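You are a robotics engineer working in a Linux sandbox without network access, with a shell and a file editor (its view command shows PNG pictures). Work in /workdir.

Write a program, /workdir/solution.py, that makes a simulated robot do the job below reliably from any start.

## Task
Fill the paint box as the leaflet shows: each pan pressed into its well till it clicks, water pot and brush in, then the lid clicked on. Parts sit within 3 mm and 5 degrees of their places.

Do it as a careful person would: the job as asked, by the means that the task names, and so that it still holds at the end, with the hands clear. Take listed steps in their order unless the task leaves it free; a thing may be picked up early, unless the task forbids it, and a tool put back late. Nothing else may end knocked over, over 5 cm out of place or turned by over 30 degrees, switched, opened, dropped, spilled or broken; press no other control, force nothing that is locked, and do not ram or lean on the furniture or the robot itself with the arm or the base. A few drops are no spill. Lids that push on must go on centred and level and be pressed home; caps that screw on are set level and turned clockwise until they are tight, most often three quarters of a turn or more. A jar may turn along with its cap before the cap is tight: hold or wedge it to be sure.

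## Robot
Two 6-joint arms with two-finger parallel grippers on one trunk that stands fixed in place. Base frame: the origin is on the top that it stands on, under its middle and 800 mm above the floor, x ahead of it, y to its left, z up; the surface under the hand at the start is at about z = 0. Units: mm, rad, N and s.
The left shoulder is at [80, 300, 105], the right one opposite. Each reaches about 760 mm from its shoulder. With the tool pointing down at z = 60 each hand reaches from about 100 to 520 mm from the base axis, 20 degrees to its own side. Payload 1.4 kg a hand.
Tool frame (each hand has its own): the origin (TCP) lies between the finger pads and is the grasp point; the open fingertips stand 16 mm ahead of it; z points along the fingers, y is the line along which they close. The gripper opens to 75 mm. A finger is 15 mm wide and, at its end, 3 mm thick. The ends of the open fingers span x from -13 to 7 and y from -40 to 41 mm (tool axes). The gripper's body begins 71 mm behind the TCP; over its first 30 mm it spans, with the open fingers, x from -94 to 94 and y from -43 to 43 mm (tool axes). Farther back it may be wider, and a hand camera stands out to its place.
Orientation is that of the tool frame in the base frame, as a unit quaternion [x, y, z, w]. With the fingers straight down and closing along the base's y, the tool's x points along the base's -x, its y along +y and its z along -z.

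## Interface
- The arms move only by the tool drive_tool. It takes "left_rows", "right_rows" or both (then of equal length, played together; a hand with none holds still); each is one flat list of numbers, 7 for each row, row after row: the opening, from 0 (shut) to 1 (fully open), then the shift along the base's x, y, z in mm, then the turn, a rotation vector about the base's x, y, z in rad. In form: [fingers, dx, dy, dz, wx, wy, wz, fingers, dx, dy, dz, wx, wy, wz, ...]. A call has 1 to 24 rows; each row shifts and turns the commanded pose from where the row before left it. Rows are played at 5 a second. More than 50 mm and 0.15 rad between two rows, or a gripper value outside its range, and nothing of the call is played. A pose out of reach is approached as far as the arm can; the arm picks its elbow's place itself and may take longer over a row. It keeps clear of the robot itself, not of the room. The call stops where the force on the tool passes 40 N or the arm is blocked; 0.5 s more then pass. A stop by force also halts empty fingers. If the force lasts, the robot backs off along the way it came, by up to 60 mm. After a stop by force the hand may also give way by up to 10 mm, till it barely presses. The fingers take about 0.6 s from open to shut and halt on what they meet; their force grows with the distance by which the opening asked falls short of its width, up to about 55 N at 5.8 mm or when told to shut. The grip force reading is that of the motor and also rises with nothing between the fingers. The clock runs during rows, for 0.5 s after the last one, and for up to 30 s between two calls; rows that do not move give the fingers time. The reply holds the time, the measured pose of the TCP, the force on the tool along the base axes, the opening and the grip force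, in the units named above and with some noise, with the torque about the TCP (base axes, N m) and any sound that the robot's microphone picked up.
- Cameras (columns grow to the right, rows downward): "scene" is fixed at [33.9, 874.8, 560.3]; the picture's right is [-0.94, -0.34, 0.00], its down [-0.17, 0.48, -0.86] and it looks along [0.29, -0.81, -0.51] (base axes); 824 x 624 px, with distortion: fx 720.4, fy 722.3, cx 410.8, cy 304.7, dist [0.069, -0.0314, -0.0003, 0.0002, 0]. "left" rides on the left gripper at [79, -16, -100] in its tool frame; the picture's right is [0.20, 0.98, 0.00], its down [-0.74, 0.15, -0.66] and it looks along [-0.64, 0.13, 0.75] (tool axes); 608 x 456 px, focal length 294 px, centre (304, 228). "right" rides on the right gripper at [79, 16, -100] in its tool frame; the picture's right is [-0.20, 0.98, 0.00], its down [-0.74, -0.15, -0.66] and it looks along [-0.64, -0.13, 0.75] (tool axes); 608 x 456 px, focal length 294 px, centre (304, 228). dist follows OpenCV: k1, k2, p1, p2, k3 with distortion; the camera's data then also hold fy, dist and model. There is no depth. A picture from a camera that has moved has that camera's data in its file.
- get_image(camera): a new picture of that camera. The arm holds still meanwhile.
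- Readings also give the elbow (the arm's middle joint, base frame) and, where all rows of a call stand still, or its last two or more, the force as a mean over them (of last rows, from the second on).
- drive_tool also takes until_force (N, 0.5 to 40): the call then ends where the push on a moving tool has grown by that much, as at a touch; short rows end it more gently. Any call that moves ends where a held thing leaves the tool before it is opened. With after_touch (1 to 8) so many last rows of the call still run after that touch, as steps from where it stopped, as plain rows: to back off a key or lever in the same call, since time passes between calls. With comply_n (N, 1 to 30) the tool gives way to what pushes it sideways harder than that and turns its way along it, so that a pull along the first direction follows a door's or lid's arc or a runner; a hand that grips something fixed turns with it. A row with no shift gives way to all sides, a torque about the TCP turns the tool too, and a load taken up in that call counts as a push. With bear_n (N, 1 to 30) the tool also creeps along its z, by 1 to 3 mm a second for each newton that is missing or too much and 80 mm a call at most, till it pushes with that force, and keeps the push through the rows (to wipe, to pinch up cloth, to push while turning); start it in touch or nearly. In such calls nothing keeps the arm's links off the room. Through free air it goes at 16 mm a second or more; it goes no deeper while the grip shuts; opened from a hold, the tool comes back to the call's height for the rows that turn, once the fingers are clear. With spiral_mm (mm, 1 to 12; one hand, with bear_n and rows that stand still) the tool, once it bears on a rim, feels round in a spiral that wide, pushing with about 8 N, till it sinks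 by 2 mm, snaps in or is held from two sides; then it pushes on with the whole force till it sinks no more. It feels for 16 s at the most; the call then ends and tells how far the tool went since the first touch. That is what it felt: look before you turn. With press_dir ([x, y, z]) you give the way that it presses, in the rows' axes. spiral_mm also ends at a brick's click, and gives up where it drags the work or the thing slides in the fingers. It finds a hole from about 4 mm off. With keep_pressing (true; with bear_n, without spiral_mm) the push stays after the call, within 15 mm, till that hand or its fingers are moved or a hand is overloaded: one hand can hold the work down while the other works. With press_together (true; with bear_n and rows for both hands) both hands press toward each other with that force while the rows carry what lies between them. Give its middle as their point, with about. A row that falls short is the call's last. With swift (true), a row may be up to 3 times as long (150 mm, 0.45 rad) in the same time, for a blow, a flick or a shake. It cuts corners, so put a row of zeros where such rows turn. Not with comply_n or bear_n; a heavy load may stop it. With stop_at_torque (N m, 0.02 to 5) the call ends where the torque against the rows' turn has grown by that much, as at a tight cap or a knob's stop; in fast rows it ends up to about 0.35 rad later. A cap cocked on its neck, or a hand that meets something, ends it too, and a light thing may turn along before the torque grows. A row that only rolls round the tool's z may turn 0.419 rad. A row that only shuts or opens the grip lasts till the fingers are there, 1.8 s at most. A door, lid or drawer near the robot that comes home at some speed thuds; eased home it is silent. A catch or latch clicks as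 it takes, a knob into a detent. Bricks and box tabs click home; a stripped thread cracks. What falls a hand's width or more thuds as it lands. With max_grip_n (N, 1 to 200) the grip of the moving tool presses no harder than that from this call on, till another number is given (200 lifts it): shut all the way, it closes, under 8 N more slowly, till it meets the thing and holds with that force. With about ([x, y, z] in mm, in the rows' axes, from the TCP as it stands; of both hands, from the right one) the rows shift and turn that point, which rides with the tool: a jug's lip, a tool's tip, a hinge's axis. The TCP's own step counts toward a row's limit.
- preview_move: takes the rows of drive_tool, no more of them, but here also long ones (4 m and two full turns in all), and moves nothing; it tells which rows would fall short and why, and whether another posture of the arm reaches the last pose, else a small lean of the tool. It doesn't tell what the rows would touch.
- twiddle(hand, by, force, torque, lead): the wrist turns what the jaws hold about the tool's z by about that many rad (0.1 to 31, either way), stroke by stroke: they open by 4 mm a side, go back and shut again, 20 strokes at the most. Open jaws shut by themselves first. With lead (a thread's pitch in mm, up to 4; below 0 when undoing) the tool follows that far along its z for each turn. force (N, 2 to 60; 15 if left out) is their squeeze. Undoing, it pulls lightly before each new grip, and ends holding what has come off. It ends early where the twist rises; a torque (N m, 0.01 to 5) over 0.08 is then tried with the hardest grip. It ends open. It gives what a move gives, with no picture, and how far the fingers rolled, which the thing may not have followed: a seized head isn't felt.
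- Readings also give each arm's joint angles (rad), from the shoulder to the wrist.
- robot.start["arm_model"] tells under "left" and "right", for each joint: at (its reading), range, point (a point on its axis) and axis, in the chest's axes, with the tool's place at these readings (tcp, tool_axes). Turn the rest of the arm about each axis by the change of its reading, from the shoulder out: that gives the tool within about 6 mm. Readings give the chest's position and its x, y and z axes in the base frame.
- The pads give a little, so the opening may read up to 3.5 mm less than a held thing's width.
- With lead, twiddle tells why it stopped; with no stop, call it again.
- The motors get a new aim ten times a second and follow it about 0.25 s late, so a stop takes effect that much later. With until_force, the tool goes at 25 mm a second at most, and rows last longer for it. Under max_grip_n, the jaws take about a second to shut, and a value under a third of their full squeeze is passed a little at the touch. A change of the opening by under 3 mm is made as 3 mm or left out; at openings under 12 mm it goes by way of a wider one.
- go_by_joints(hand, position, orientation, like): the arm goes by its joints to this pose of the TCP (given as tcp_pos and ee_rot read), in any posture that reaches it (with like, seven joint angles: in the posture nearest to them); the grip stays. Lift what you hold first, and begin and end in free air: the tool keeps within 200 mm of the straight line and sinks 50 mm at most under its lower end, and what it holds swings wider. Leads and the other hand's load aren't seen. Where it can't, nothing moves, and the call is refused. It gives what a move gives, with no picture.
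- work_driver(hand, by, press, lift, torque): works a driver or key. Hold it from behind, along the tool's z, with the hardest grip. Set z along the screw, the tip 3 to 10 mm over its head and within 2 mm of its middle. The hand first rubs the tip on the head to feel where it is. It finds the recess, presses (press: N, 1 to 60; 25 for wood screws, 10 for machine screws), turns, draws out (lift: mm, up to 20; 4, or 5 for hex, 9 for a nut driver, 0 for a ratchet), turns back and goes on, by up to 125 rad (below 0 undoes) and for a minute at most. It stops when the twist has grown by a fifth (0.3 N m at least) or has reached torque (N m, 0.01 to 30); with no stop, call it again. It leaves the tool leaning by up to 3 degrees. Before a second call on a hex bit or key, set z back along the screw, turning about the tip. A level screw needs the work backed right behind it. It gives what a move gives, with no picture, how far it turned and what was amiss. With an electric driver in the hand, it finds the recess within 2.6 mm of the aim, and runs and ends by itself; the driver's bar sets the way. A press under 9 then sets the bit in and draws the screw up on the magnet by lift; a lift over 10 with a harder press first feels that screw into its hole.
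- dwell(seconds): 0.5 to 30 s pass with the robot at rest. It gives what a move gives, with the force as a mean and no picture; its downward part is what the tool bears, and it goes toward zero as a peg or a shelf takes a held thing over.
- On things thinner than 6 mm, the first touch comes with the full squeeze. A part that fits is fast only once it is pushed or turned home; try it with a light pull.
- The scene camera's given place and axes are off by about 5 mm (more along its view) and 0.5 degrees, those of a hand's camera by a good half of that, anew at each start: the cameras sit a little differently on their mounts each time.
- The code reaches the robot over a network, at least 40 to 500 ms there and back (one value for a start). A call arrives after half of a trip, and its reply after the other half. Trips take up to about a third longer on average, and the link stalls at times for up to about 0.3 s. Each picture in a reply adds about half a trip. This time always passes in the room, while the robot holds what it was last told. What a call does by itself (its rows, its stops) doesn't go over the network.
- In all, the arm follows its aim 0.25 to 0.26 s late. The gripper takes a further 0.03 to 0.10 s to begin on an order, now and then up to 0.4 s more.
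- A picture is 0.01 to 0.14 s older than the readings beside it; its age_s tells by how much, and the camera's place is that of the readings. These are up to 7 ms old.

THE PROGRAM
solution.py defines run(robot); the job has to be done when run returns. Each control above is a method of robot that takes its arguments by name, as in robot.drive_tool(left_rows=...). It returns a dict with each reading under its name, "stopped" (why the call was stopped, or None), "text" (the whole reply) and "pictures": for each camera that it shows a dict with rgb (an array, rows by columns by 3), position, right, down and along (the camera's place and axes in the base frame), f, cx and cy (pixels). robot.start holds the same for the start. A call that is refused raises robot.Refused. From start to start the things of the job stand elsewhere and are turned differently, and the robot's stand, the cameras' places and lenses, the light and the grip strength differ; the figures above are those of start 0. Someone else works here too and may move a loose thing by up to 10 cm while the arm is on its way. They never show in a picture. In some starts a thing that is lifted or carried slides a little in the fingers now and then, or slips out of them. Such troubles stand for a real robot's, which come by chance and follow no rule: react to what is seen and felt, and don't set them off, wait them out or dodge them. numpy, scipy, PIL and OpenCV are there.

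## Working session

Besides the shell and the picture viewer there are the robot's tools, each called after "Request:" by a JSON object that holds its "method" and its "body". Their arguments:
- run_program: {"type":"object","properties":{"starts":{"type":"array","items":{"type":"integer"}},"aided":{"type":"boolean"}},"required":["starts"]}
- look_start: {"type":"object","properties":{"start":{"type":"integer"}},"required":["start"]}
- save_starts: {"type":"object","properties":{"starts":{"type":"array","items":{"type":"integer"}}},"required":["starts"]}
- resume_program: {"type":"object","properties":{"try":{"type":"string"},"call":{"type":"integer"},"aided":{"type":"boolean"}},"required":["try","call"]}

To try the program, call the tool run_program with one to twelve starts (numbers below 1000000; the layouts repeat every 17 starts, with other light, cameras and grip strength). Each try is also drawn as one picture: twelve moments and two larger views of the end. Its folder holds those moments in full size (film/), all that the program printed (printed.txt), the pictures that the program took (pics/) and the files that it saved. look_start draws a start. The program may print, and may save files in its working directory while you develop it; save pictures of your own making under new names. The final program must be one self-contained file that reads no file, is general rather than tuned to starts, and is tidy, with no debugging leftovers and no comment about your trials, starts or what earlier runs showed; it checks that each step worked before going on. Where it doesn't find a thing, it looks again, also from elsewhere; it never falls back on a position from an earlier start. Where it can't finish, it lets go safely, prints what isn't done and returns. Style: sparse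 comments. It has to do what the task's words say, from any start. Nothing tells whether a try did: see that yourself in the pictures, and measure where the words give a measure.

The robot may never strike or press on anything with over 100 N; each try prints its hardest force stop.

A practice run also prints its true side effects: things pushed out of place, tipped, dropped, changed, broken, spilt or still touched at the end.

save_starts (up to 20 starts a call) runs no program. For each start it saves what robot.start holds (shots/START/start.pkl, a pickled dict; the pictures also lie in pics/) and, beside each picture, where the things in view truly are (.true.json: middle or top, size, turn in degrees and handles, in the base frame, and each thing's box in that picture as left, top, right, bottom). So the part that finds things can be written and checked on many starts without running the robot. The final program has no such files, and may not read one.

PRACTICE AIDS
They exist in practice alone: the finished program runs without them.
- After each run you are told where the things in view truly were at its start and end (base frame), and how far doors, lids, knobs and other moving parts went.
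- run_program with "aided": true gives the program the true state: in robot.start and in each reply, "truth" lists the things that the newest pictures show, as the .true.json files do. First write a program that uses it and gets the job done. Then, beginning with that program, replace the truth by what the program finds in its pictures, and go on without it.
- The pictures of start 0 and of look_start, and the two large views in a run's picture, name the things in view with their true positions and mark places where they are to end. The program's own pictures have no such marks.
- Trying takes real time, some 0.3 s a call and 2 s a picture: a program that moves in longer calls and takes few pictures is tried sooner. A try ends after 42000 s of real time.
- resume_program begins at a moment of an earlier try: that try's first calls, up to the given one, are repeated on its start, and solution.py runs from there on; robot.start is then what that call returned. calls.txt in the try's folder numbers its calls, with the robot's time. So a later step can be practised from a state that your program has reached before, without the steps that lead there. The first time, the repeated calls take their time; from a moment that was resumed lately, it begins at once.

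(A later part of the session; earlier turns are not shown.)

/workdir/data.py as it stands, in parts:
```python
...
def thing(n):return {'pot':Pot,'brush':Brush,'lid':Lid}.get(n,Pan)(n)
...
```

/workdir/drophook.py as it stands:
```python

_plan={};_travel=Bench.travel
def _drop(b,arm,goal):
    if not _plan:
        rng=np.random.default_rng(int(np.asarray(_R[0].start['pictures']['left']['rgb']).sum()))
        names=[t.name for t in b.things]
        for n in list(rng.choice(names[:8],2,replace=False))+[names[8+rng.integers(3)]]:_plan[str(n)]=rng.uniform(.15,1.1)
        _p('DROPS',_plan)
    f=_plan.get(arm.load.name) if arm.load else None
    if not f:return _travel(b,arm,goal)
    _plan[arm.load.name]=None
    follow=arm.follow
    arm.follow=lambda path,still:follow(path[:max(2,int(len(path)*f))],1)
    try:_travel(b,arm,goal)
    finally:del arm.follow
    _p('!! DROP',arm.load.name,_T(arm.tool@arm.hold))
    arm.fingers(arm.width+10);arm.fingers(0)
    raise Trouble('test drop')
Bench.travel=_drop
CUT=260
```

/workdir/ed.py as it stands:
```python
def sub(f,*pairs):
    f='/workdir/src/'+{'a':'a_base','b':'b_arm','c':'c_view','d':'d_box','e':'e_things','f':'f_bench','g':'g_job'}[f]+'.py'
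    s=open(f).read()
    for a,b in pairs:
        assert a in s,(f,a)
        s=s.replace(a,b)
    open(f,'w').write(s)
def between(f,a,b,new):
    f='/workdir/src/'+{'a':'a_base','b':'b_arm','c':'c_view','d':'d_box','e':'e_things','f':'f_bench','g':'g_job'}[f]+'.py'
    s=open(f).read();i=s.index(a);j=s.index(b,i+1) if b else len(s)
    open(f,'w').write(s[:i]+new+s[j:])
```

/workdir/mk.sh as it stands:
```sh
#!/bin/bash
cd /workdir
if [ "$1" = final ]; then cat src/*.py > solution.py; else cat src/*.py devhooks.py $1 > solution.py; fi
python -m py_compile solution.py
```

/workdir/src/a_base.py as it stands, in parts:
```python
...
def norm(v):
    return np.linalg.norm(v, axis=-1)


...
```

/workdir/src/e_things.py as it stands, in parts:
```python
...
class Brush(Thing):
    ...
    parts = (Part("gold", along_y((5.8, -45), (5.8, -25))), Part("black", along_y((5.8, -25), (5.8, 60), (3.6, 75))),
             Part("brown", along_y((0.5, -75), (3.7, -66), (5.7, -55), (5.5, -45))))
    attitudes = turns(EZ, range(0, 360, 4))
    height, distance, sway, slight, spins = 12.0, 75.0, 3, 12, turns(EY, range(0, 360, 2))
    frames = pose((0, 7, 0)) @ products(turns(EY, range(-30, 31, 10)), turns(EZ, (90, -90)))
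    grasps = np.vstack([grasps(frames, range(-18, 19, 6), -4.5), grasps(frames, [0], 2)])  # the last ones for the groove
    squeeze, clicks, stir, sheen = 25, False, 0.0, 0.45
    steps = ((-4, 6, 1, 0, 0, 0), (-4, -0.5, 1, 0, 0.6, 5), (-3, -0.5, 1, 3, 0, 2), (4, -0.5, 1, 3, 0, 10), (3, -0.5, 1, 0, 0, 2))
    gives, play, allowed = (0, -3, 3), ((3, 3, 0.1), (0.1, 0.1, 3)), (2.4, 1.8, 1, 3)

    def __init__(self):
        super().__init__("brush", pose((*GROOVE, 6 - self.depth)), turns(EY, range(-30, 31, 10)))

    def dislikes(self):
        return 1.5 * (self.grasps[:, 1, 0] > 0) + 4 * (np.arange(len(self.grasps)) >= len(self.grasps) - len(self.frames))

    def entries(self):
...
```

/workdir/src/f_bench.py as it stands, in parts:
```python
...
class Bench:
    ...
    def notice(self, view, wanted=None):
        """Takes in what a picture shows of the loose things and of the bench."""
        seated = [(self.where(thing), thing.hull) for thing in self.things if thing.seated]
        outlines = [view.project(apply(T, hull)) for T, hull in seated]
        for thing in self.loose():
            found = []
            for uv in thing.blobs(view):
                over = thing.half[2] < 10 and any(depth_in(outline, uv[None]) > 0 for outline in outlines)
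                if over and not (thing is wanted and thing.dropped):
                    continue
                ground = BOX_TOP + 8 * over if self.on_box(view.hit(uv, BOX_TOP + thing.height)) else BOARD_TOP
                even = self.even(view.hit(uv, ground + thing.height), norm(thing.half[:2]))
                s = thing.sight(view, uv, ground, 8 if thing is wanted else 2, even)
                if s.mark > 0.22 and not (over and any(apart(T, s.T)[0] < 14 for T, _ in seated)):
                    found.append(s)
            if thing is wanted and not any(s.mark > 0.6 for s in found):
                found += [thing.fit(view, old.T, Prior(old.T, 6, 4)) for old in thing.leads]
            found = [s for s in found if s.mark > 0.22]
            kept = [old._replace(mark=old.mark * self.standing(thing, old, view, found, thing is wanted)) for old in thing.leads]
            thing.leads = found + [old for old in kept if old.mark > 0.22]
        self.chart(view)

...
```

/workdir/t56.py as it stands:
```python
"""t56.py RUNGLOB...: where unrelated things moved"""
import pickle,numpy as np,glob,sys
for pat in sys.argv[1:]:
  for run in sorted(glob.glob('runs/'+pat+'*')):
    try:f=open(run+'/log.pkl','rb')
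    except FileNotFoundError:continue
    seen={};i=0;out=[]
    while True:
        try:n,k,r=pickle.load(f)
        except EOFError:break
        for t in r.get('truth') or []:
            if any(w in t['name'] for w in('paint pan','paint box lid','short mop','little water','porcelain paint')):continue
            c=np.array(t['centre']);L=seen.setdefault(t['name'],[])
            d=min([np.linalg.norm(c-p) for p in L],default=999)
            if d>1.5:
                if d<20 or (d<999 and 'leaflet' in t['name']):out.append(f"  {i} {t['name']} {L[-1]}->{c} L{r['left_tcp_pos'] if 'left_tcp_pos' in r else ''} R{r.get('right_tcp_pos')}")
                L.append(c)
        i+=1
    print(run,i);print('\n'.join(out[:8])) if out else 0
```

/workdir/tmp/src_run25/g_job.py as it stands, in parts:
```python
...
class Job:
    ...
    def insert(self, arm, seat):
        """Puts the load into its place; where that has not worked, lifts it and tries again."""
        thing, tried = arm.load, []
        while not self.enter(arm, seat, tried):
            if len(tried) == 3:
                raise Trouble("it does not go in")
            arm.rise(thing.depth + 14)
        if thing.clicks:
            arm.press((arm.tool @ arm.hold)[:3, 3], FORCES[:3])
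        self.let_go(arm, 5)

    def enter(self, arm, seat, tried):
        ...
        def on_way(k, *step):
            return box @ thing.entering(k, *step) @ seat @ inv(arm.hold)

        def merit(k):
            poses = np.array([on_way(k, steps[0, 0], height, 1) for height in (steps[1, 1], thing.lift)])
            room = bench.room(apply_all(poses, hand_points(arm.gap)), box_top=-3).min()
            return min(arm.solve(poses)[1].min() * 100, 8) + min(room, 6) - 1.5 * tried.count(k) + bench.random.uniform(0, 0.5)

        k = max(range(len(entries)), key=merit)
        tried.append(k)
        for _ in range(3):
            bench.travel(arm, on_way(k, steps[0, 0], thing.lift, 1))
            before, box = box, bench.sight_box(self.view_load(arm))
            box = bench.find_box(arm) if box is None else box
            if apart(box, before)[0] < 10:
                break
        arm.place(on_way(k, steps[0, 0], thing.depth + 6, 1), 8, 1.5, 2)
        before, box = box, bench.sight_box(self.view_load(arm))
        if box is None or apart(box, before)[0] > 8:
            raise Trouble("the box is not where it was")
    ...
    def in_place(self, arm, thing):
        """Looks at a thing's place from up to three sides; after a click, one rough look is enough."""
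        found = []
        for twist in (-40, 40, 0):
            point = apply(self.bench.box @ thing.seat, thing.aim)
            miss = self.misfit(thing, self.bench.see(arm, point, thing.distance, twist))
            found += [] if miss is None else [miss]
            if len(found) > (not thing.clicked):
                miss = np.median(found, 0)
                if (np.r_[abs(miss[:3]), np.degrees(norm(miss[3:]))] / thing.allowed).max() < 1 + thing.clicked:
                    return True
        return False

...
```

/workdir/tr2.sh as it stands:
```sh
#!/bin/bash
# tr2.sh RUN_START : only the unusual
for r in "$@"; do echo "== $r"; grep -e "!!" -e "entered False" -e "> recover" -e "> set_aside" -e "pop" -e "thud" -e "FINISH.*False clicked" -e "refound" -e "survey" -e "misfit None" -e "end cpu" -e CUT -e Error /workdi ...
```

```bash
cd /workdir; python t56.py 026 | cut -c1-170; ./tr2.sh 026_start115 026_start111 026_start109 026_start103 026_start145 026_start105; grep -n -A14 "FOUND orange" runs/026_start111/trace.txt | cut -c1-170 | head -60
```

```text
runs/026_start103 448
  295 paint box leaflet [620. 155. 133.]->[622. 155. 133.] L[469.7, 168.3, 39.6] R[280.8, -412.3, 150.5]
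runs/026_start105 369
runs/026_start109 369
  49 paint box leaflet [608. 150. 133.]->[611. 150. 133.] L[472.1, 264.6, 25.6] R[273.1, -410.3, 149.4]
runs/026_start111 515
runs/026_start115 505
  295 paint box leaflet [555. 190. 133.]->[557. 190. 133.] L[437.0, 281.1, 25.6] R[272.1, -414.1, 151.8]
runs/026_start145 515
== 026_start115
[108 246s] survey left
[122 282s] survey right
[464 952s] FINISH brush False clicked False cpu 86
[504 1026s] end cpu 90 pics 117
== 026_start111
[80 196s]   !! plan no way to take it was found
[80 196s]  > recover
[88 228s]   !! pick the left hand was stopped: out of reach
[88 228s]  > recover
[514 1065s] end cpu 117 pics 108
== 026_start109
[368 801s] end cpu 55 pics 78
== 026_start103
[283 589s]    * ['heard: pop'] None [[-1.4, 3.5, 0.2], [0.5, -0.2, -0.8]]
[447 938s] end cpu 77 pics 92
== 026_start145
[352 708s]   entered False [0] [-3.6  4.2  3.9  0.4  1.2  0.5] true [216.0, -78.0, 36.0] h-89.0 l1
[363 728s]   entered False [0, 1] [ 2.6  3.2  4.7  0.9 -0.8  0. ] true [225.0, -78.0, 36.0] h-89.0 l2
[374 748s]   entered False [0, 1, 0] [-7.5  5.2  4.1  1.1  1.5 -0. ] true [211.0, -77.0, 36.0] h-89.0 l2
[374 748s]   !! insert it does not go in
[374 748s]  > recover
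[376 750s]  > set_aside
[514 1028s] end cpu 92 pics 105
== 026_start105
[368 782s] end cpu 48 pics 78
43:[80 196s] FOUND orange pan [128.5 257.2  19.1] h-112 l88 0.7 true [134.0, 253.0, 11.0] h-14.0 l90
44-[80 196s]   !! plan no way to take it was found
45-[80 196s]  > recover
46-[84 212s]   notice [('[130.2 260.9  11.9] h-93 l91', 0.85, 51)]
47:[84 212s] FOUND orange pan [130.2 260.9  11.9] h-93 l91 0.85 true [134.0, 253.0, 11.0] h-14.0 l90
48-[84 212s] plan left g 85 w 32 pitch 120 picklean 30 put [341.3 180.6  19.8] h90 l90 7.2s
49-[86 224s]   notice [('[128.3 258.2  18.8] h-108 l89', 0.82, 52)]
50-[88 228s]   !! pick the left hand was stopped: out of reach
51-[88 228s]  > recover
52-[92 233s]   notice [('[129.5 259.3  13.1] h111 l88', 0.91, 57)]
53:[92 233s] FOUND orange pan [129.5 259.3  13.1] h111 l88 0.91 true [134.0, 253.0, 11.0] h-14.0 l90
54-[92 233s] plan left g 85 w 32 pitch 120 picklean 33 put [351.  191.   19.8] h90 l90 7.3s
55-[94 244s]   notice [('[128.9 259.2  12.1] h178 l86', 0.78, 49)]
56-[99 253s]  picked gap 32.1 hold-nominal [-0.1  0.  -0.7  0.   0.   0. ]
57-[99 253s]  > put_down
58-[101 259s]   hold [-0.1 -0.   1.6 -0.1  0.6  0.7] 0.38 [349.8 191.5  36.7] h127 l89 true [350.0, 177.0, 37.0] h66.0 l93
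59-[102 262s]   at [ 74.  190.5  -9.8 -89.8  -2.   -2.2] true [351.0, 176.0, 21.0] h70.0 l94
60-[105 266s]  let go true [350.0, 175.0, 20.0] h-63.0 l90
61-[107 271s]   notice [('[352.1 191.1  17.6] h-129 l92', 0.81, 51)]
62:[107 271s] FOUND orange pan [352.1 191.1  17.6] h-129 l92 0.81 true [350.0, 175.0, 20.0] h-63.0 l90
63-[107 271s] plan left g 10 w 32 pitch 60 picklean 32 put [303.1 124.2  21.2] h0 l30 0.3s
64-[110 279s]   notice [('[350.9 192.   16.4] h-152 l90', 0.8, 51)]
65-[116 290s]  picked gap 31.9 hold-nominal [ 0.5  0.  -0.5  0.   0.   0. ]
66-[116 290s]  > put_down
67-[118 295s]   hold [-0.7  1.3  6.8  0.2 -1.9  0.4] 0.65 [305.3 125.1  32.1] h-1 l29 true [296.0, 115.0, 34.0] h176.0 l29
68-[119 298s]   at [ 26.  123.3  -9.6  23.2  24.   84.8] true [293.0, 113.0, 23.0] h176.0 l30
69-[122 302s]  let go true [291.0, 114.0, 17.0] h179.0 l0
70-[124 305s]   notice [('[294.9 126.7  16.1] h2 l0', 0.85, 73)]
71:[124 305s] FOUND orange pan [294.9 126.7  16.1] h2 l0 0.85 true [291.0, 114.0, 17.0] h179.0 l0
72-[124 305s] plan left g 15 w 32 pitch 0 picklean 0 seat 0.0s
73-[126 310s]   notice [('[296.1 126.2  15.8] h2 l0', 0.24, 36), ('[296.5 126.4  15.2] h1 l3', 0.24, 39)]
74-[131 319s]  picked gap 32.1 hold-nominal [ 0.5  0.  -0.1  0.   0.   0. ]
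75-[131 319s]  > insert
76-[134 326s]   hold [ 0.7  0.4  0.9 -0.  -0.1  0. ] 0.86 [274.2  -0.2  62.3] h-86 l14 true [266.0, -8.0, 63.0] h91.0 l13
77-[134 326s]    box [-0.7 -0.7 -0.5  0.   0.2 -0.1] (369, 0.94)
78-[137 329s]   hold [-0.2  0.3  0.2 -0.1 -0.1  0.3] 0.87 [273.8  -1.1  43.5] h-86 l14 true [265.0, -8.0, 44.0] h91.0 l13
79-[137 329s]    box [-1.  -0.6  0.4 -0.   0.1 -0. ] (357, 0.9)
80-[142 341s]   entered True [1] [-0.1 -0.1  0.8 -0.1  0.  -0.2] true [268.0, -8.0, 31.0] h90.0 l0
81-[145 345s]    * ['heard: snap'] None [[-2.8, 4.6, 18.5], [0.0, 0.5, 0.2]]
82-[146 347s]   press True 3 true [268.0, -8.0, 30.0] h90.0 l1
83-[146 347s]   at [-0.1 -0.8 -0.4  0.   0.  -0.1] true [268.0, -8.0, 30.0] h90.0 l1
84-[149 351s]  let go true [268.0, -8.0, 30.0] h90.0 l0
85-[151 354s]    box [ 0.2 -0.1  0.6 -0.1 -0.1 -0.1] (395, 0.95)
```

```bash
cd /workdir && awk -F'[][ ]' '$2>=333 && $2<=405' runs/026_start145/trace.txt | cut -c1-160; echo; awk -F'[][ ]' '$2>=268 && $2<=292' runs/026_start103/trace.txt | cut -c1-160; echo;  awk -F'[][ ]' '$2>=440 && $2<=482' runs/026_start115/trace.txt | cut -c1-160
```

```text
[333 673s]   notice [('[369.  347.2   3.1] h12 l0', 0.84, 67), ('[407.8 551.3  -1.6] h92 l0', 0.3, 21), ('[406.8 529.6  13.9] h98 l12', 0.29, 21)]
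[333 673s] FOUND brown pan [369.  347.2   3.1] h12 l0 0.84 true [376.0, 329.0, 8.0] h9.0 l0
[333 673s] plan left g 15 w 32 pitch 0 picklean 0 seat 0.0s
[335 676s]   notice [('[369.2 346.3   3.4] h11 l0', 0.79, 68)]
[342 688s]  picked gap 32.5 hold-nominal [0.7 0.  0.  0.  0.  0. ]
[342 688s]  > insert
[344 692s]   hold [ 0.2  0.7  0.4 -0.  -0.1 -0. ] 0.89 [232.7 -78.8  66.1] h-88 l14 true [219.0, -85.0, 67.0] h-91.0 l13
[344 692s]    box [ 0.8  0.5  0.8 -0.2  0.   0.5] (204, 0.86)
[347 696s]   hold [-0.3 -0.4  0.5 -0.1  0.   0.1] 0.87 [233.8 -79.5  47.6] h-87 l14 true [221.0, -85.0, 49.0] h-89.0 l14
[347 696s]    box [ 0.1  0.4  0.3 -0.1  0.1  0.4] (204, 0.85)
[352 708s]   entered False [0] [-3.6  4.2  3.9  0.4  1.2  0.5] true [216.0, -78.0, 36.0] h-89.0 l1
[355 712s]   hold [ 0.3  0.3 -0.3 -0.   0.1  0.3] 0.87 [229.2 -74.5  62.1] h-86 l13 true [216.0, -80.0, 63.0] h-88.0 l12
[355 712s]    box [ 0.3 -0.   0.7 -0.2  0.1  0.1] (211, 0.84)
[358 715s]   hold [-0.  -0.4  0.   0.  -0.  -0.1] 0.87 [227.6 -76.8  45.5] h-86 l14 true [215.0, -82.0, 46.0] h-88.0 l13
[358 715s]    box [-0.1 -0.8  0.7 -0.2  0.1  0.1] (199, 0.81)
[363 728s]   entered False [0, 1] [ 2.6  3.2  4.7  0.9 -0.8  0. ] true [225.0, -78.0, 36.0] h-89.0 l2
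[366 732s]   hold [-0.1  0.3  0.1  0.1 -0.   0.1] 0.87 [234.5 -77.7  63.4] h-87 l13 true [223.0, -82.0, 64.0] h-89.0 l12
[366 732s]    box [-1.5 -1.5  1.5 -0.3 -0.1 -0.1] (198, 0.85)
[369 735s]   hold [-0.1 -0.1  0.  -0.1 -0.  -0.2] 0.87 [233.5 -79.5  49.4] h-87 l14 true [222.0, -84.0, 50.0] h-90.0 l14
[369 735s]    box [-0.7 -1.1  1.5 -0.2 -0.  -0.1] (204, 0.85)
[374 748s]   entered False [0, 1, 0] [-7.5  5.2  4.1  1.1  1.5 -0. ] true [211.0, -77.0, 36.0] h-89.0 l2
[374 748s]   !! insert it does not go in
[374 748s]  > recover
[376 750s]  > set_aside
[378 757s]   at [123.9 171.7 -11.9  -0.2  -0.2  86.8] true [349.0, 82.0, 24.0] h-2.0 l0
[381 762s]  let go true [345.0, 84.0, 17.0] h-8.0 l0
[383 765s]   notice [('[349.2  97.1  11.8] h-6 l0', 0.85, 70)]
[383 765s] FOUND brown pan [349.2  97.1  11.8] h-6 l0 0.85 true [345.0, 84.0, 17.0] h-8.0 l0
[383 765s] plan left g 105 w 22 pitch 0 picklean 0 seat 0.0s
[385 769s]   notice [('[349.8  95.9  14. ] h-6 l0', 0.85, 68)]
[391 779s]  picked gap 21.0 hold-nominal [-0.9  0.  -1.3  0.   0.   0. ]
[391 779s]  > insert
[393 785s]   hold [ 1.1  0.8  0.2 -0.   0.   0.1] 0.79 [229.4 -78.2  62.1] h94 l14 true [219.0, -84.0, 66.0] h92.0 l14
[393 785s]    box [-2.2 -1.6 -1.1  0.   0.1 -0.2] (299, 0.98)
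[396 788s]   hold [ 0.1 -0.  -0.1  0.1  0.1  0.1] 0.76 [225.4 -78.   39. ] h94 l13 true [214.0, -83.0, 41.0] h91.0 l14
[396 788s]    box [-1.  -0.6 -0.  -0.   0.1 -0.1] (265, 0.92)
[401 800s]   entered True [1] [ 0.6  1.  -0.1  0.3 -0.2  0.2] true [219.0, -84.0, 33.0] h91.0 l1
[405 806s]   press False 9 true [219.0, -84.0, 33.0] h91.0 l1
[405 806s]   at [ 0.5  0.9 -0.3  0.7 -0.1  0.1] true [219.0, -84.0, 33.0] h91.0 l1

[269 559s]  picked gap 32.1 hold-nominal [-0.7  0.   0.1  0.   0.   0. ]
[269 559s]  > insert
[272 567s]   hold [ 1.1  0.5 -0.4 -0.2 -0.3  0.8] 0.9 [266.3 -51.1  65.8] h-92 l14 true [265.0, -45.0, 67.0] h91.0 l13
[272 567s]    box [-0.4 -0.3 -0.1 -0.   0.2 -0. ] (256, 0.93)
[274 569s]   hold [ 0.2 -0.  -0.4 -0.   0.   0.1] 0.88 [269.2 -52.4  46.4] h-91 l14 true [266.0, -47.0, 47.0] h91.0 l13
[274 569s]    box [ 1.2  0.7 -0.1 -0.1  0.1  0.4] (229, 0.91)
[279 583s]   entered True [1] [-0.4 -1.2  1.4 -0.3  0.3  0.1] true [270.0, -45.0, 31.0] h91.0 l0
[282 587s]    * ['heard: snap'] None [[-0.1, 1.0, 19.6], [0.5, 0.6, -0.5]]
[283 589s]    * ['heard: pop'] None [[-1.4, 3.5, 0.2], [0.5, -0.2, -0.8]]
[283 589s]   press False 4 true [270.0, -45.0, 30.0] h91.0 l0
[283 589s]   at [-0.9 -1.   0.3  0.   0.1  0.2] true [270.0, -45.0, 30.0] h91.0 l0
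[284 590s]    * ['heard: snap'] None [[-1.9, 4.5, -1.0], [1.0, -0.2, -0.1]]
[286 593s]  let go true [270.0, -45.0, 30.0] h91.0 l0
[288 596s]    box [-0.1 -0.2  1.4 -0.2 -0.  -0.1] (310, 0.91)
[288 596s]   misfit [ 0.9  0.2  1.4 -0.1  0.2  1. ] true [270.0, -45.0, 30.0] h91.0 l0
[288 596s] FINISH green pan True clicked True cpu 49
[291 603s]   notice [('[477.9 147.7  13.7] h46 l32', 0.83, 63)]
[291 603s] FOUND brown pan [477.9 147.7  13.7] h46 l32 0.83 true [469.0, 156.0, 16.0] h45.0 l31
[291 603s] plan left g 102 w 22 pitch 36 picklean 26 put [238.3 111.6  16.8] h90 l0 0.3s

[441 904s]   notice [('[367.8  -1.1  22.2] h-1 l0', 0.79, 52), ('[367.8  -1.1  22.2] h-1 l0', 0.79, 52)]
[441 904s] FOUND brush [367.8  -1.1  22.2] h-1 l0 0.79 true [360.0, 0.0, 23.0] h56.0 l90
[441 904s] plan right g 43 w 12 pitch 12 picklean 12 seat 0.1s
[444 914s]   notice [('[369.   -1.   20.2] h-0 l0', 0.8, 104)]
[449 924s]  picked gap 11.3 hold-nominal [-0.5  0.  -0.5  0.   0.   0. ]
[449 924s]  > insert
[451 927s]   hold [-1.9 -0.8 -1.  -0.2 -0.1 -0. ] 0.76 [196.3  -2.1  70.3] h-0 l11 true [188.0, -1.0, 70.0] h-89.0 l79
[451 927s]    box [0.7 0.4 0.5 0.1 0.1 0. ] (147, 0.91)
[453 929s]   hold [ 0.2 -0.1  1.6 -0.   0.1 -0.1] 0.69 [197.3  -3.2  52.8] h-0 l11 true [188.0, -1.0, 54.0] h-88.0 l79
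[453 929s]    box [ 1.  -0.1  0.4  0.1  0.  -0.2] (117, 0.89)
[455 936s]   entered True [0] [  0.1   1.7  14.  -10.9   0.2  -0.2] true [190.0, 2.0, 43.0] h-89.0 l79
[455 936s]   at [  0.1   1.7  14.  -10.9   0.2  -0.2] true [190.0, 2.0, 43.0] h-89.0 l79
[458 941s]  let go true [189.0, -1.0, 29.0] h0.0 l90
[460 944s]    box [ 0.4 -0.2  0.   0.  -0.1 -0.3] (145, 0.94)
[460 944s]   misfit [ 0.4 -2.   0.  -0.   0.   0. ] true [189.0, -1.0, 29.0] h0.0 l90
[462 949s]    box [-0.3  0.9  0.5  0.1 -0.   0.2] (159, 0.96)
[462 949s]   misfit [-0.3 -1.8  0.   0.   0.   1.3] true [189.0, -1.0, 29.0] h0.0 l90
[464 952s]    box [ 0.4 -0.9 -0.3 -0.1 -0.  -0.1] (153, 0.98)
[464 952s]   misfit [ 0.6 -1.9  0.   0.   0.  -0. ] true [189.0, -1.0, 29.0] h0.0 l90
[464 952s] FINISH brush False clicked False cpu 86
[466 955s]   notice [('[195.   -2.9  31.7] h0 l0', 0.7, 70)]
[466 955s] FOUND brush [195.   -2.9  31.7] h0 l0 0.7 true [189.0, -1.0, 29.0] h0.0 l90
[468 959s]    box [ 0.3  0.5 -0.4  0.  -0.1 -0.1] (148, 0.95)
[468 959s]   misfit [ 0.4 -2.   0.  -0.   0.   0. ] true [189.0, -1.0, 29.0] h0.0 l90
[470 964s]    box [-0.2  0.7  0.7  0.1 -0.   0.2] (154, 0.92)
[470 964s]   misfit [-0.3 -1.7  0.   0.   0.   1.6] true [189.0, -1.0, 29.0] h0.0 l90
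[472 967s]    box [ 0.  -0.9 -0.4 -0.1  0.  -0.1] (152, 0.98)
[472 967s]   misfit [ 0.6 -1.8  0.   0.   0.   0.1] true [189.0, -1.0, 29.0] h0.0 l90
[472 967s] FINISH brush True clicked False cpu 88
[472 967s]  > review
[474 970s]    box [-1.2 -0.8 -0.7 -0.1  0.1 -0. ] (169, 0.91)
[476 974s]   notice [('[ 270.3 -286.    24.4] h155 l1', 0.82, 73)]
[476 974s] FOUND lid [ 270.3 -286.    24.4] h155 l1 0.82 true [263.0, -281.0, 37.0] h65.0 l0
[476 974s] plan right g 101 w 24 pitch 0 picklean 1 seat 0.1s
[478 977s]   notice [('[ 270.2 -284.7   24. ] h155 l1', 0.79, 67)]
```

```bash
cd /workdir && cat runs/02[2-6]*/trace.txt | grep -o "entered \(True\|False\) \[[0-9, ]*\]" | awk '{n=gsub(",",",");print $2,n+1}' | sort | uniq -c; grep -B4 "entered False" runs/02[2-6]*/trace.txt | grep "entered False" | cut -c6-150
```

```text
      8 False 1
      4 False 2
      2 False 3
    251 True 1
      4 True 2
      2 True 3
024_start110/trace.txt:[377 792s]   entered False [0] [ 1.5  1.8  5.2  0.5 -0.4 -0.1] true [271.0, -145.0, 36.0] h-90.0 l1
024_start115/trace.txt:[307 637s]   entered False [2] [ 1.7 -0.9  5.9 -0.6 -0.5 -0.1] true [220.0, 4.0, 36.0] h90.0 l1
024_start115/trace.txt:[315 653s]   entered False [2, 1] [-0.9 -0.4  3.2 -0.2  0.   0.1] true [219.0, 4.0, 33.0] h91.0 l0
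024_start124/trace.txt:[320 683s]   entered False [0] [ 2.1  3.1  5.4  0.4 -1.1 -0.2] true [271.0, -107.0, 36.0] h-89.0 l1
024_start124/trace.txt:[329 700s]   entered False [0, 1] [-0.1  2.8  4.   0.8 -0.7  0.2] true [269.0, -107.0, 35.0] h-89.0 l1
024_start138/trace.txt:[197 431s]   entered False [0] [-2.   6.4  4.1  1.3  0.6  0.7] true [217.0, 88.0, 36.0] h-89.0 l1
024_start138/trace.txt:[247 534s]   entered False [3] [ 4.4 -4.4  5.4 -1.2 -0.9  0.3] true [224.0, 41.0, 36.0] h90.0 l3
024_start145/trace.txt:[446 913s]   entered False [0] [-1.3  6.5  3.8  0.6  0.8  0.2] true [220.0, -75.0, 36.0] h-89.0 l1
025_start103/trace.txt:[192 408s]   entered False [1] [ 1.4  1.   3.3  0.7 -0.5 -0.1] true [318.0, -84.0, 33.0] h90.0 l2
025_start103/trace.txt:[202 428s]   entered False [1, 0] [ 0.3  0.2  3.2  0.6 -0.4 -0.2] true [318.0, -83.0, 33.0] h90.0 l2
025_start103/trace.txt:[210 446s]   entered False [1, 0, 1] [ 1.8  0.   3.7  0.2 -0.3 -0. ] true [319.0, -83.0, 33.0] h91.0 l1
026_start145/trace.txt:[352 708s]   entered False [0] [-3.6  4.2  3.9  0.4  1.2  0.5] true [216.0, -78.0, 36.0] h-89.0 l1
026_start145/trace.txt:[363 728s]   entered False [0, 1] [ 2.6  3.2  4.7  0.9 -0.8  0. ] true [225.0, -78.0, 36.0] h-89.0 l2
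026_start145/trace.txt:[374 748s]   entered False [0, 1, 0] [-7.5  5.2  4.1  1.1  1.5 -0. ] true [211.0, -77.0, 36.0] h-89.0 l2
```

```bash
cd /workdir && python - <<'E'
from ed import *
sub('e',("(2.4, 1.8, 1, 3)","(2.4, 2.2, 1, 3)"))
sub('g',
('''        k = max(range(len(entries)), key=merit)
        tried.append(k)
''','''        k = max(range(len(entries)), key=merit)
        steps[1:-1, 1] -= 1.5 * len(tried)
        tried.append(k)
'''),
("where that has not worked, lifts it and tries again.","where that has not worked, lifts it and tries again, a little deeper."),
('''        found = []
        for twist in (-40, 40, 0):
''','''        def off(miss):
            return (np.r_[abs(miss[:3]), np.degrees(norm(miss[3:]))] / thing.allowed).max() / (1 + thing.clicked)

        found = []
        for twist in (-40, 40, 0):
'''),
('''            if len(found) > (not thing.clicked):
                miss = np.median(found, 0)
                if (np.r_[abs(miss[:3]), np.degrees(norm(miss[3:]))] / thing.allowed).max() < 1 + thing.clicked:
                    return True
''','''            if sum(off(miss) < 1.4 for miss in found) > (not thing.clicked) and off(np.median(found, 0)) < 1:
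                return True
'''))
E
./mk.sh drophook.py; grep -h -B8 "FINISH brush" runs/02[3-6]*/trace.txt | grep misfit | awk '{print}' | sed 's/.*misfit//' | python -c "
import sys,re,numpy as np
R=[]
for l in sys.stdin:
    m=re.findall(r'-?\d+\.?\d*',l)
    if 'None' in l: continue
    R.append([float(x) for x in m[:9]])
R=np.array(R)
for z in sorted(set(R[:,8])): print(z,np.sort(R[R[:,8]==z,1]))
"
```

```text
28.0 [-1.1 -0.9 -0.8 -0.8  0.   0.   0.1  0.2  0.3  0.3  0.4  0.4  0.4  0.4
  0.5  0.5  0.5  0.5  0.5  0.5  0.5  0.6  0.7  0.7  0.8  0.8  0.8  0.9
  0.9  0.9  0.9  0.9  1.   1.   1.   1.1]
29.0 [-3.9 -2.  -2.  -1.9 -1.8 -1.8 -1.7  0.2  0.4  0.6  0.6  0.6  0.7  0.8]
30.0 [2.5 2.7 3.1]
```

Request:
{"method": "run_program", "body": {"starts": [102,104,105,111], "aided": true}}

```text
start 102: the program ran to its end; ended at 1774 s after 827 calls; force stops 0; side effects: none; picture: runs/027_start102/film.png
truly, at the start (base frame, mm): little water pot middle [197.0, 218.0, 20.0], turned 26.0 degrees; short mop brush middle [410.0, 50.0, 23.0], turned 59.0 degrees; yellow paint pan middle [345.0, 315.0, 17.0], turned -90.0 degrees; orange paint pan middle [193.0, 331.0, 12.0], turned -170.0 degrees; red paint pan middle [355.0, 240.0, 17.0], turned -50.0 degrees; pink paint pan middle [421.0, 363.0, 13.0], turned 10.0 degrees; purple paint pan middle [246.0, 293.0, 17.0], turned -54.0 degrees; blue paint pan middle [420.0, 315.0, 17.0], turned -90.0 degrees; green paint pan middle [474.0, 266.0, 14.0], turned -123.0 degrees; brown paint pan middle [477.0, 329.0, 12.0], turned -179.0 degrees; paint box lid middle [348.0, -177.0, 37.0], turned -5.0 degrees; paint dish middle [550.0, -340.0, 11.0], turned 90.0 degrees; paint dish middle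 [560.0, -245.0, 11.0], turned 90.0 degrees; paint box leaflet middle [633.0, 256.0, 133.0], turned -90.0 degrees; blunt pencil middle [364.0, -490.0, 3.0], turned 95.0 degrees; paint dish middle [550.0, -150.0, 11.0], turned 90.0 degrees
truly, at the end (base frame, mm): little water pot middle [298.0, -25.0, 36.0], turned -41.0 degrees; short mop brush middle [237.0, 51.0, 28.0], turned -2.0 degrees; yellow paint pan middle [317.0, 131.0, 30.0], turned 90.0 degrees; orange paint pan middle [343.0, 213.0, 17.0], turned -128.0 degrees; red paint pan middle [317.0, 55.0, 30.0], turned -90.0 degrees; pink paint pan middle [317.0, 17.0, 30.0], turned 91.0 degrees; purple paint pan middle [268.0, 131.0, 30.0], turned -90.0 degrees; blue paint pan middle [268.0, 93.0, 30.0], turned 90.0 degrees; green paint pan middle [268.0, 55.0, 30.0], turned 91.0 degrees; brown paint pan middle [268.0, 17.0, 30.0], turned 90.0 degrees; paint box lid middle [348.0, -177.0, 37.0], turned -5.0 degrees; paint dish middle [550.0, -150.0, 11.0], turned 90.0 degrees; paint dish middle [560.0, -245.0, 11.0], turned 90.0 degrees; dish of linseed oil middle [540.0, -30.0, 11.0], turned 90.0 degrees; paint box board middle [335.0, 50.0, 11.0], turned -90.0 degrees; porcelain paint box middle [284.0, 51.0, 19.0], turned -90.0 degrees
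truly, parts that move: hair dryer switch turns from -12 (shut) to 12 (open) degrees: -12 at the start, -12 to -12 on the way, -12 at the end; shavings tray slides from 0 (shut) to 55 (open) mm: 0 at the start, 0 to 0 on the way, 0 at the end; sharpener button slides from 0 (shut) to 4 (open) mm: -0 at the start, -0 to -0 on the way, -0 at the end; paint mixer switch turns from -12 (shut) to 12 (open) degrees: -12 at the start, -12 to -12 on the way, -12 at the end
orange pan: test drop
orange pan: no way to take it was found
orange pan: no way to take it was found
brown pan: test drop
water pot: test drop
orange pan: the orange pan was not found
orange pan: the orange pan was not found
cut off

start 104: the program ran to its end; ended at 1676 s after 728 calls; force stops 0; side effects: none; picture: runs/027_start104/film.png
truly, at the start (base frame, mm): little water pot middle [238.0, 165.0, 23.0], turned 74.0 degrees; yellow paint pan middle [319.0, 262.0, 17.0], turned -32.0 degrees; orange paint pan middle [213.0, 285.0, 17.0], turned -25.0 degrees; red paint pan middle [331.0, 198.0, 17.0], turned 28.0 degrees; pink paint pan middle [417.0, 355.0, 8.0], turned 91.0 degrees; purple paint pan middle [224.0, 227.0, 17.0], turned 82.0 degrees; blue paint pan middle [294.0, 373.0, 8.0], turned -53.0 degrees; green paint pan middle [365.0, 287.0, 17.0], turned 2.0 degrees; brown paint pan middle [422.0, 242.0, 15.0], turned 84.0 degrees; paint box lid middle [276.0, -283.0, 37.0], turned 166.0 degrees; paint dish middle [510.0, -295.0, 11.0], turned 90.0 degrees; paint dish middle [500.0, -200.0, 11.0], turned 90.0 degrees; paint dish middle [500.0, -390.0, 11.0], turned 90.0 degrees; paint box leaflet middle [566.0, 198.0, 133.0], turned -88.0 degrees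; gesso tub middle [610.0, -360.0, 30.0], turned -90.0 degrees; varnish tub middle [615.0, -240.0, 30.0], turned -90.0 degrees
truly, at the end (base frame, mm): little water pot middle [248.0, -75.0, 36.0], turned -57.0 degrees; short mop brush middle [187.0, 1.0, 28.0], turned -180.0 degrees; yellow paint pan middle [267.0, 80.0, 30.0], turned -90.0 degrees; orange paint pan middle [267.0, 42.0, 30.0], turned 90.0 degrees; red paint pan middle [267.0, 4.0, 30.0], turned -90.0 degrees; pink paint pan middle [267.0, -34.0, 30.0], turned -89.0 degrees; purple paint pan middle [218.0, 80.0, 30.0], turned 90.0 degrees; blue paint pan middle [218.0, 42.0, 30.0], turned 90.0 degrees; green paint pan middle [218.0, 4.0, 30.0], turned -90.0 degrees; brown paint pan middle [218.0, -34.0, 30.0], turned 90.0 degrees; paint box lid middle [234.0, 0.0, 50.0], turned -90.0 degrees; blunt pencil middle [314.0, -540.0, 3.0], turned 95.0 degrees; blunt pencil middle [342.0, -550.0, 3.0], turned 91.0 degrees; blunt pencil middle [370.0, -560.0, 3.0], turned 87.0 degrees; sharpener button middle [498.0, -540.0, 119.0], slid to -0.0 (shut 0.0, open 4.0); rinsing jar middle [220.0, -620.0, 50.0], turned 90.0 degrees
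truly, parts that move: hair dryer switch turns from -12 (shut) to 12 (open) degrees: -12 at the start, -12 to -12 on the way, -12 at the end; sharpener button slides from 0 (shut) to 4 (open) mm: -0 at the start, -0 to -0 on the way, -0 at the end; shavings tray slides from 0 (shut) to 55 (open) mm: 0 at the start, 0 to 0 on the way, 0 at the end
pink pan: test drop
pink pan: it is not where it was
pink pan: it is not where it was
pink pan: it is not where it was
pink pan: it is not where it was
pink pan: it is not where it was
pink pan: it is not where it was
purple pan: test drop
water pot: test drop
The paint box is filled and shut.

start 105: the program ran to its end; ended at 895 s after 419 calls; force stops 0; side effects: none; picture: runs/027_start105/film.png
truly, at the start (base frame, mm): little water pot middle [247.0, 276.0, 23.0], turned -124.0 degrees; short mop brush middle [410.0, 100.0, 23.0], turned 61.0 degrees; yellow paint pan middle [378.0, 378.0, 17.0], turned 176.0 degrees; orange paint pan middle [229.0, 395.0, 17.0], turned -75.0 degrees; red paint pan middle [453.0, 465.0, 8.0], turned 107.0 degrees; pink paint pan middle [430.0, 314.0, 17.0], turned -165.0 degrees; purple paint pan middle [301.0, 388.0, 17.0], turned 34.0 degrees; blue paint pan middle [337.0, 492.0, 8.0], turned 43.0 degrees; green paint pan middle [371.0, 320.0, 17.0], turned -58.0 degrees; brown paint pan middle [341.0, 264.0, 17.0], turned -51.0 degrees; paint box lid middle [375.0, -196.0, 37.0], turned -103.0 degrees; paint dish middle [550.0, -290.0, 11.0], turned 90.0 degrees; blunt pencil middle [364.0, -440.0, 3.0], turned 95.0 degrees; blunt pencil middle [392.0, -450.0, 3.0], turned 91.0 degrees; sharpener button middle [548.0, -440.0, 119.0], slid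 to -0.0 (shut 0.0, open 4.0); blunt pencil middle [420.0, -460.0, 3.0], turned 87.0 degrees
truly, at the end (base frame, mm): little water pot middle [298.0, 26.0, 36.0], turned 97.0 degrees; short mop brush middle [239.0, 100.0, 29.0], turned 0.0 degrees; yellow paint pan middle [318.0, 180.0, 30.0], turned -89.0 degrees; orange paint pan middle [318.0, 142.0, 30.0], turned 90.0 degrees; red paint pan middle [318.0, 104.0, 30.0], turned -90.0 degrees; pink paint pan middle [318.0, 66.0, 30.0], turned 90.0 degrees; purple paint pan middle [269.0, 180.0, 30.0], turned 91.0 degrees; blue paint pan middle [269.0, 142.0, 30.0], turned -90.0 degrees; green paint pan middle [269.0, 104.0, 30.0], turned 89.0 degrees; brown paint pan middle [269.0, 66.0, 30.0], turned -90.0 degrees; paint box lid middle [285.0, 100.0, 50.0], turned 90.0 degrees; rinsing jar middle [270.0, -520.0, 50.0], turned 90.0 degrees; blunt pencil middle [364.0, -440.0, 3.0], turned 95.0 degrees; blunt pencil middle [392.0, -450.0, 3.0], turned 91.0 degrees; blunt pencil middle [420.0, -460.0, 3.0], turned 87.0 degrees; paint bottle middle [370.0, -660.0, 49.0], turned -90.0 degrees
truly, parts that move: sharpener button slides from 0 (shut) to 4 (open) mm: -0 at the start, -0 to -0 on the way, -0 at the end; hair dryer switch turns from -12 (shut) to 12 (open) degrees: -12 at the start, -12 to -12 on the way, -12 at the end
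yellow pan: test drop
red pan: test drop
lid: test drop
The paint box is filled and shut.

start 111: the program ran to its end; ended at 1153 s after 541 calls; force stops 0; side effects: none; picture: runs/027_start111/film.png
truly, at the start (base frame, mm): little water pot middle [220.0, 103.0, 23.0], turned -90.0 degrees; short mop brush middle [360.0, -50.0, 23.0], turned 56.0 degrees; yellow paint pan middle [310.0, 149.0, 17.0], turned -103.0 degrees; orange paint pan middle [134.0, 253.0, 11.0], turned -14.0 degrees; red paint pan middle [309.0, 307.0, 8.0], turned 142.0 degrees; pink paint pan middle [273.0, 202.0, 17.0], turned 47.0 degrees; purple paint pan middle [146.0, 88.0, 14.0], turned 76.0 degrees; blue paint pan middle [426.0, 145.0, 12.0], turned -6.0 degrees; green paint pan middle [424.0, 201.0, 14.0], turned 94.0 degrees; brown paint pan middle [376.0, 329.0, 8.0], turned 9.0 degrees; paint box lid middle [281.0, -242.0, 37.0], turned 174.0 degrees; paint dish middle [500.0, -250.0, 11.0], turned 90.0 degrees; paint dish middle [510.0, -345.0, 11.0], turned 90.0 degrees; paint dish middle [500.0, -440.0, 11.0], turned 90.0 degrees; paint box leaflet middle [569.0, 150.0, 133.0], turned -94.0 degrees; dish of linseed oil middle [490.0, -130.0, 11.0], turned 90.0 degrees
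truly, at the end (base frame, mm): little water pot middle [249.0, -125.0, 36.0], turned 67.0 degrees; short mop brush middle [188.0, -49.0, 28.0], turned -4.0 degrees; yellow paint pan middle [267.0, 30.0, 30.0], turned 90.0 degrees; orange paint pan middle [268.0, -8.0, 30.0], turned 91.0 degrees; red paint pan middle [268.0, -46.0, 30.0], turned 91.0 degrees; pink paint pan middle [268.0, -84.0, 30.0], turned 91.0 degrees; purple paint pan middle [218.0, 30.0, 30.0], turned 89.0 degrees; blue paint pan middle [218.0, -8.0, 30.0], turned -90.0 degrees; green paint pan middle [219.0, -46.0, 30.0], turned -89.0 degrees; brown paint pan middle [219.0, -84.0, 30.0], turned -89.0 degrees; paint box lid middle [235.0, -50.0, 50.0], turned -90.0 degrees; blunt pencil middle [314.0, -590.0, 3.0], turned 95.0 degrees; hair dryer switch middle [468.0, 512.0, 51.0], turned to -12.0 degrees (shut -12.0, open 12.0); blunt pencil middle [342.0, -600.0, 3.0], turned 91.0 degrees; blunt pencil middle [370.0, -610.0, 3.0], turned 87.0 degrees; rinsing jar middle [220.0, -670.0, 50.0], turned 90.0 degrees
truly, parts that move: hair dryer switch turns from -12 (shut) to 12 (open) degrees: -12 at the start, -12 to -12 on the way, -12 at the end; sharpener button slides from 0 (shut) to 4 (open) mm: -0 at the start, -0 to -0 on the way, -0 at the end
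orange pan: no way to take it was found
orange pan: the left hand was stopped: out of reach
orange pan: the left hand was stopped: out of reach
orange pan: the left hand was stopped: out of reach
orange pan: no way to take it was found
blue pan: test drop
green pan: test drop
orange pan: the left hand was stopped: out of reach
lid: test drop
The paint box is filled and shut.
```

```bash
cd /workdir; python t56.py 027 | cut -c1-170; grep -n -E "orange|!!" runs/027_start102/trace.txt | cut -c1-170 | head -40; echo; awk -F'[][ ]' '$2>=590 && $2<=700' runs/027_start102/trace.txt | cut -c1-200 | head -50
```

```text
runs/027_start102 828
runs/027_start104 729
runs/027_start105 420
runs/027_start111 542
  227 paint box leaflet [569. 150. 133.]->[571. 151. 133.] L[420.1, 145.3, 33.4] R[262.3, -421.1, 156.2]
1:[2 2s] DROPS {'brown pan': 0.9421634204565273, 'orange pan': 0.668882988567478, 'water pot': 0.2730799461809268}
12:[41 83s]   orange pan [188.3 338.6  10.2] h10 l40 [0.26, 0.9] true [193.0, 331.0, 12.0] h-170.0 l34
41:[73 161s] FOUND orange pan [182.3 336.7  18. ] h11 l18 0.93 true [193.0, 331.0, 12.0] h-170.0 l34
46:[82 177s] !! DROP orange pan [273.  264.9  57.8] h33 l8
47:[84 181s]   !! put_down test drop
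65:[163 373s] FOUND orange pan [340.6 220.2  17. ] h-127 l179 0.59 true [343.0, 213.0, 17.0] h-128.0 l180
66:[163 373s]   !! plan no way to take it was found
76:[205 484s] FOUND orange pan [340.1 219.9  17.2] h-128 l174 0.78 true [343.0, 213.0, 17.0] h-128.0 l180
77:[205 484s]   !! plan no way to take it was found
208:[421 896s] !! DROP brown pan [382.9  68.1  49.3] h90 l1
209:[423 899s]   !! put_down test drop
241:[476 996s] !! DROP water pot [195.1 225.6  53. ] h-0 l27
242:[478 1001s]   !! put_down test drop
334:[666 1409s]   !! find the orange pan was not found
352:[747 1591s]   !! find the orange pan was not found

[590 1226s]   notice [('[338.3 222.9  16.6] h-104 l170', 0.35, 19)]
[592 1232s]   notice [('[339.7 222.   17.4] h-112 l171', 0.37, 13)]
[594 1236s]   notice [('[339.6 223.1  15.2] h-127 l179', 0.34, 33)]
[596 1240s]   notice []
[609 1265s] survey left
[623 1298s] survey right
[625 1304s]   notice [('[ 408.9 -166.3   13.4] h3 l98', 0.24, 23), ('[ 399.3 -161.6   14.5] h-75 l83', 0.25, 22)]
[627 1310s]   notice [('[ 389.5 -163.7   14.2] h-150 l89', 0.27, 8)]
[629 1316s]   notice [('[ 373.  -143.4   18.2] h161 l35', 0.34, 19), ('[ 370.2 -151.6   11.5] h137 l36', 0.41, 16)]
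[631 1322s]   notice [('[ 359.4 -188.8   25.5] h24 l0', 0.36, 27)]
[633 1328s]   notice [('[ 362.4 -153.2   26. ] h152 l25', 0.3, 25), ('[258.7 -59.5  46.9] h123 l79', 0.26, 18)]
[635 1332s]   notice []
[650 1368s] survey left
[664 1403s] survey right
[666 1409s]   notice []
[666 1409s]   !! find the orange pan was not found
[666 1409s]  > recover
[671 1420s]   notice []
[673 1424s]   notice []
[675 1429s]   notice []
[677 1433s]   notice []
[679 1437s]   notice [('[339.1 229.8  13.9] h-30 l163', 0.33, 21)]
[691 1461s] survey left
```

```bash
cd /workdir && grep -n -A32 "DROP pink" runs/027_start104/trace.txt | cut -c1-190; echo; grep -E -B2 -A1 "FOUND orange|!! (pick|approach|plan)" runs/027_start111/trace.txt | cut -c1-170 | head -60
```

```text
82:[132 291s] !! DROP pink pan [337.8  52.1  76.4] h-42 l10
83-[134 294s]   !! enter test drop
84-[134 294s]   !! insert test drop
85-[134 294s]  > recover
86-[138 300s]   notice []
87-[140 305s]   notice [('[315.3  98.8  14.7] h-157 l168', 0.89, 39)]
88-[142 311s]   notice [('[312.5  99.1  13.1] h-70 l178', 0.43, 28), ('[315.3  96.5  18. ] h-160 l177', 0.92, 41)]
89-[142 311s] FOUND pink pan [315.3  96.5  18. ] h-160 l177 0.92 true [315.0, 100.0, 17.0] h21.0 l180
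90-[142 311s] plan left g 27 w 33 pitch 144 picklean 33 put [360.4 122.9  21. ] h-135 l106 7.6s
91-[145 326s]   notice []
92-[145 326s]  > recover
93-[159 354s] survey left
94-[172 387s] survey right
95-[175 400s]   notice [('[317.9  96.   11.4] h-157 l170', 0.66, 39)]
96-[175 400s] FOUND pink pan [317.9  96.   11.4] h-157 l170 0.66 true [315.0, 100.0, 17.0] h21.0 l180
97-[175 400s] plan left g 27 w 33 pitch 144 picklean 27 put [311.2 183.5  21. ] h-135 l106 7.7s
98-[177 413s]   notice []
99-[177 413s]  > recover
100-[192 445s] survey left
101-[205 478s] survey right
102-[208 490s]   notice [('[314.1  99.5  14.4] h-159 l176', 0.82, 49), ('[314.1  99.5  14.6] h-159 l176', 0.82, 49)]
103-[208 490s] FOUND pink pan [314.1  99.5  14.6] h-159 l176 0.82 true [315.0, 100.0, 17.0] h21.0 l180
104-[208 490s] plan left g 27 w 33 pitch 144 picklean 32 put [301.4 203.7  21. ] h-135 l106 7.6s
105-[210 503s]   notice []
106-[210 503s]  > recover
107-[225 537s] survey left
108-[239 576s] survey right
109-[242 588s]   notice [('[316.7  97.8  12.8] h-160 l172', 0.85, 49)]
110-[242 588s] FOUND pink pan [316.7  97.8  12.8] h-160 l172 0.85 true [315.0, 100.0, 17.0] h21.0 l180
111-[242 588s] plan left g 27 w 33 pitch 144 picklean 28 put [320.9 163.4  21. ] h-90 l106 8.0s
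112-[244 601s]   notice []
113-[244 601s]  > recover
114-[259 634s] survey left

[79 195s]   notice []
[82 204s]   notice [('[129.  258.4  13.9] h-99 l88', 0.87, 52)]
[82 204s] FOUND orange pan [129.  258.4  13.9] h-99 l88 0.87 true [134.0, 253.0, 11.0] h-14.0 l90
[82 204s]   !! plan no way to take it was found
[82 204s]  > recover
[86 218s]   notice [('[129.5 260.6  10.3] h-110 l89', 0.81, 49)]
[86 218s] FOUND orange pan [129.5 260.6  10.3] h-110 l89 0.81 true [134.0, 253.0, 11.0] h-14.0 l90
[86 218s] plan left g 85 w 32 pitch 120 picklean 31 put [350.7 200.9  19.8] h90 l90 7.6s
[88 229s]   notice [('[127.  260.4  14.1] h162 l77', 0.79, 51)]
[90 233s]   !! pick the left hand was stopped: out of reach
[90 233s]  > recover
[94 239s]   notice [('[129.7 260.4  10.8] h-104 l90', 0.79, 49)]
[94 239s] FOUND orange pan [129.7 260.4  10.8] h-104 l90 0.79 true [134.0, 253.0, 11.0] h-14.0 l90
[94 239s] plan left g 85 w 32 pitch 120 picklean 30 put [351.1 190.9  19.8] h90 l90 7.9s
[96 250s]   notice [('[127.4 259.8  14.2] h-178 l80', 0.77, 49)]
[98 254s]   !! pick the left hand was stopped: out of reach
[98 254s]  > recover
[102 260s]   notice [('[129.2 258.8  13.1] h104 l88', 0.9, 56)]
[102 260s] FOUND orange pan [129.2 258.8  13.1] h104 l88 0.9 true [134.0, 253.0, 11.0] h-14.0 l90
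[102 260s] plan left g 84 w 32 pitch 108 picklean 21 put [303.2 129.2  19.8] h45 l90 7.9s
[104 272s]   notice [('[129.2 258.7  12.4] h-144 l89', 0.87, 56)]
[106 276s]   !! pick the left hand was stopped: out of reach
[106 276s]  > recover
[110 281s]   notice [('[129.4 261.1  10.1] h-100 l90', 0.83, 51)]
[110 281s] FOUND orange pan [129.4 261.1  10.1] h-100 l90 0.83 true [134.0, 253.0, 11.0] h-14.0 l90
[110 281s]   !! plan no way to take it was found
[110 281s]  > recover
--
[428 912s]    box [ 0.5 -1.7  0.2 -0.  -0.  -0.1] (202, 0.91)
[431 921s]   notice [('[127.8 262.5  11.3] h-117 l89', 0.8, 49)]
[431 921s] FOUND orange pan [127.8 262.5  11.3] h-117 l89 0.8 true [134.0, 253.0, 11.0] h-14.0 l90
[431 921s] plan left g 85 w 32 pitch 120 picklean 31 put [180.9 190.1  19.8] h45 l90 7.9s
[433 932s]   notice [('[124.9 261.   13.5] h-170 l77', 0.63, 48)]
[435 936s]   !! pick the left hand was stopped: out of reach
[435 936s]  > recover
[439 941s]   notice [('[127.8 260.5  13.2] h76 l90', 0.95, 50)]
[439 941s] FOUND orange pan [127.8 260.5  13.2] h76 l90 0.95 true [134.0, 253.0, 11.0] h-14.0 l90
[439 941s] plan left g 84 w 32 pitch 108 picklean 19 put [263.2 122.9  19.8] h45 l90 7.7s
--
[453 977s]  let go true [257.0, 114.0, 20.0] h-148.0 l90
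[456 983s]   notice [('[261.4 126.6  18.8] h152 l90', 0.96, 50)]
[456 983s] FOUND orange pan [261.4 126.6  18.8] h152 l90 0.96 true [257.0, 114.0, 20.0] h-148.0 l90
[456 983s] plan left g 10 w 32 pitch 60 picklean 30 put [193.3 120.4  21.2] h0 l30 0.4s
--
[468 1010s]  let go true [182.0, 117.0, 17.0] h176.0 l0
[470 1015s]   notice [('[185.1 125.4  17. ] h-1 l0', 0.94, 80), ('[381.2   4.8  15.4] h-126 l174', 0.29, 9)]
[470 1015s] FOUND orange pan [185.1 125.4  17. ] h-1 l0 0.94 true [182.0, 117.0, 17.0] h176.0 l0
[470 1015s] plan left g 15 w 32 pitch 0 picklean 0 seat 0.1s
```

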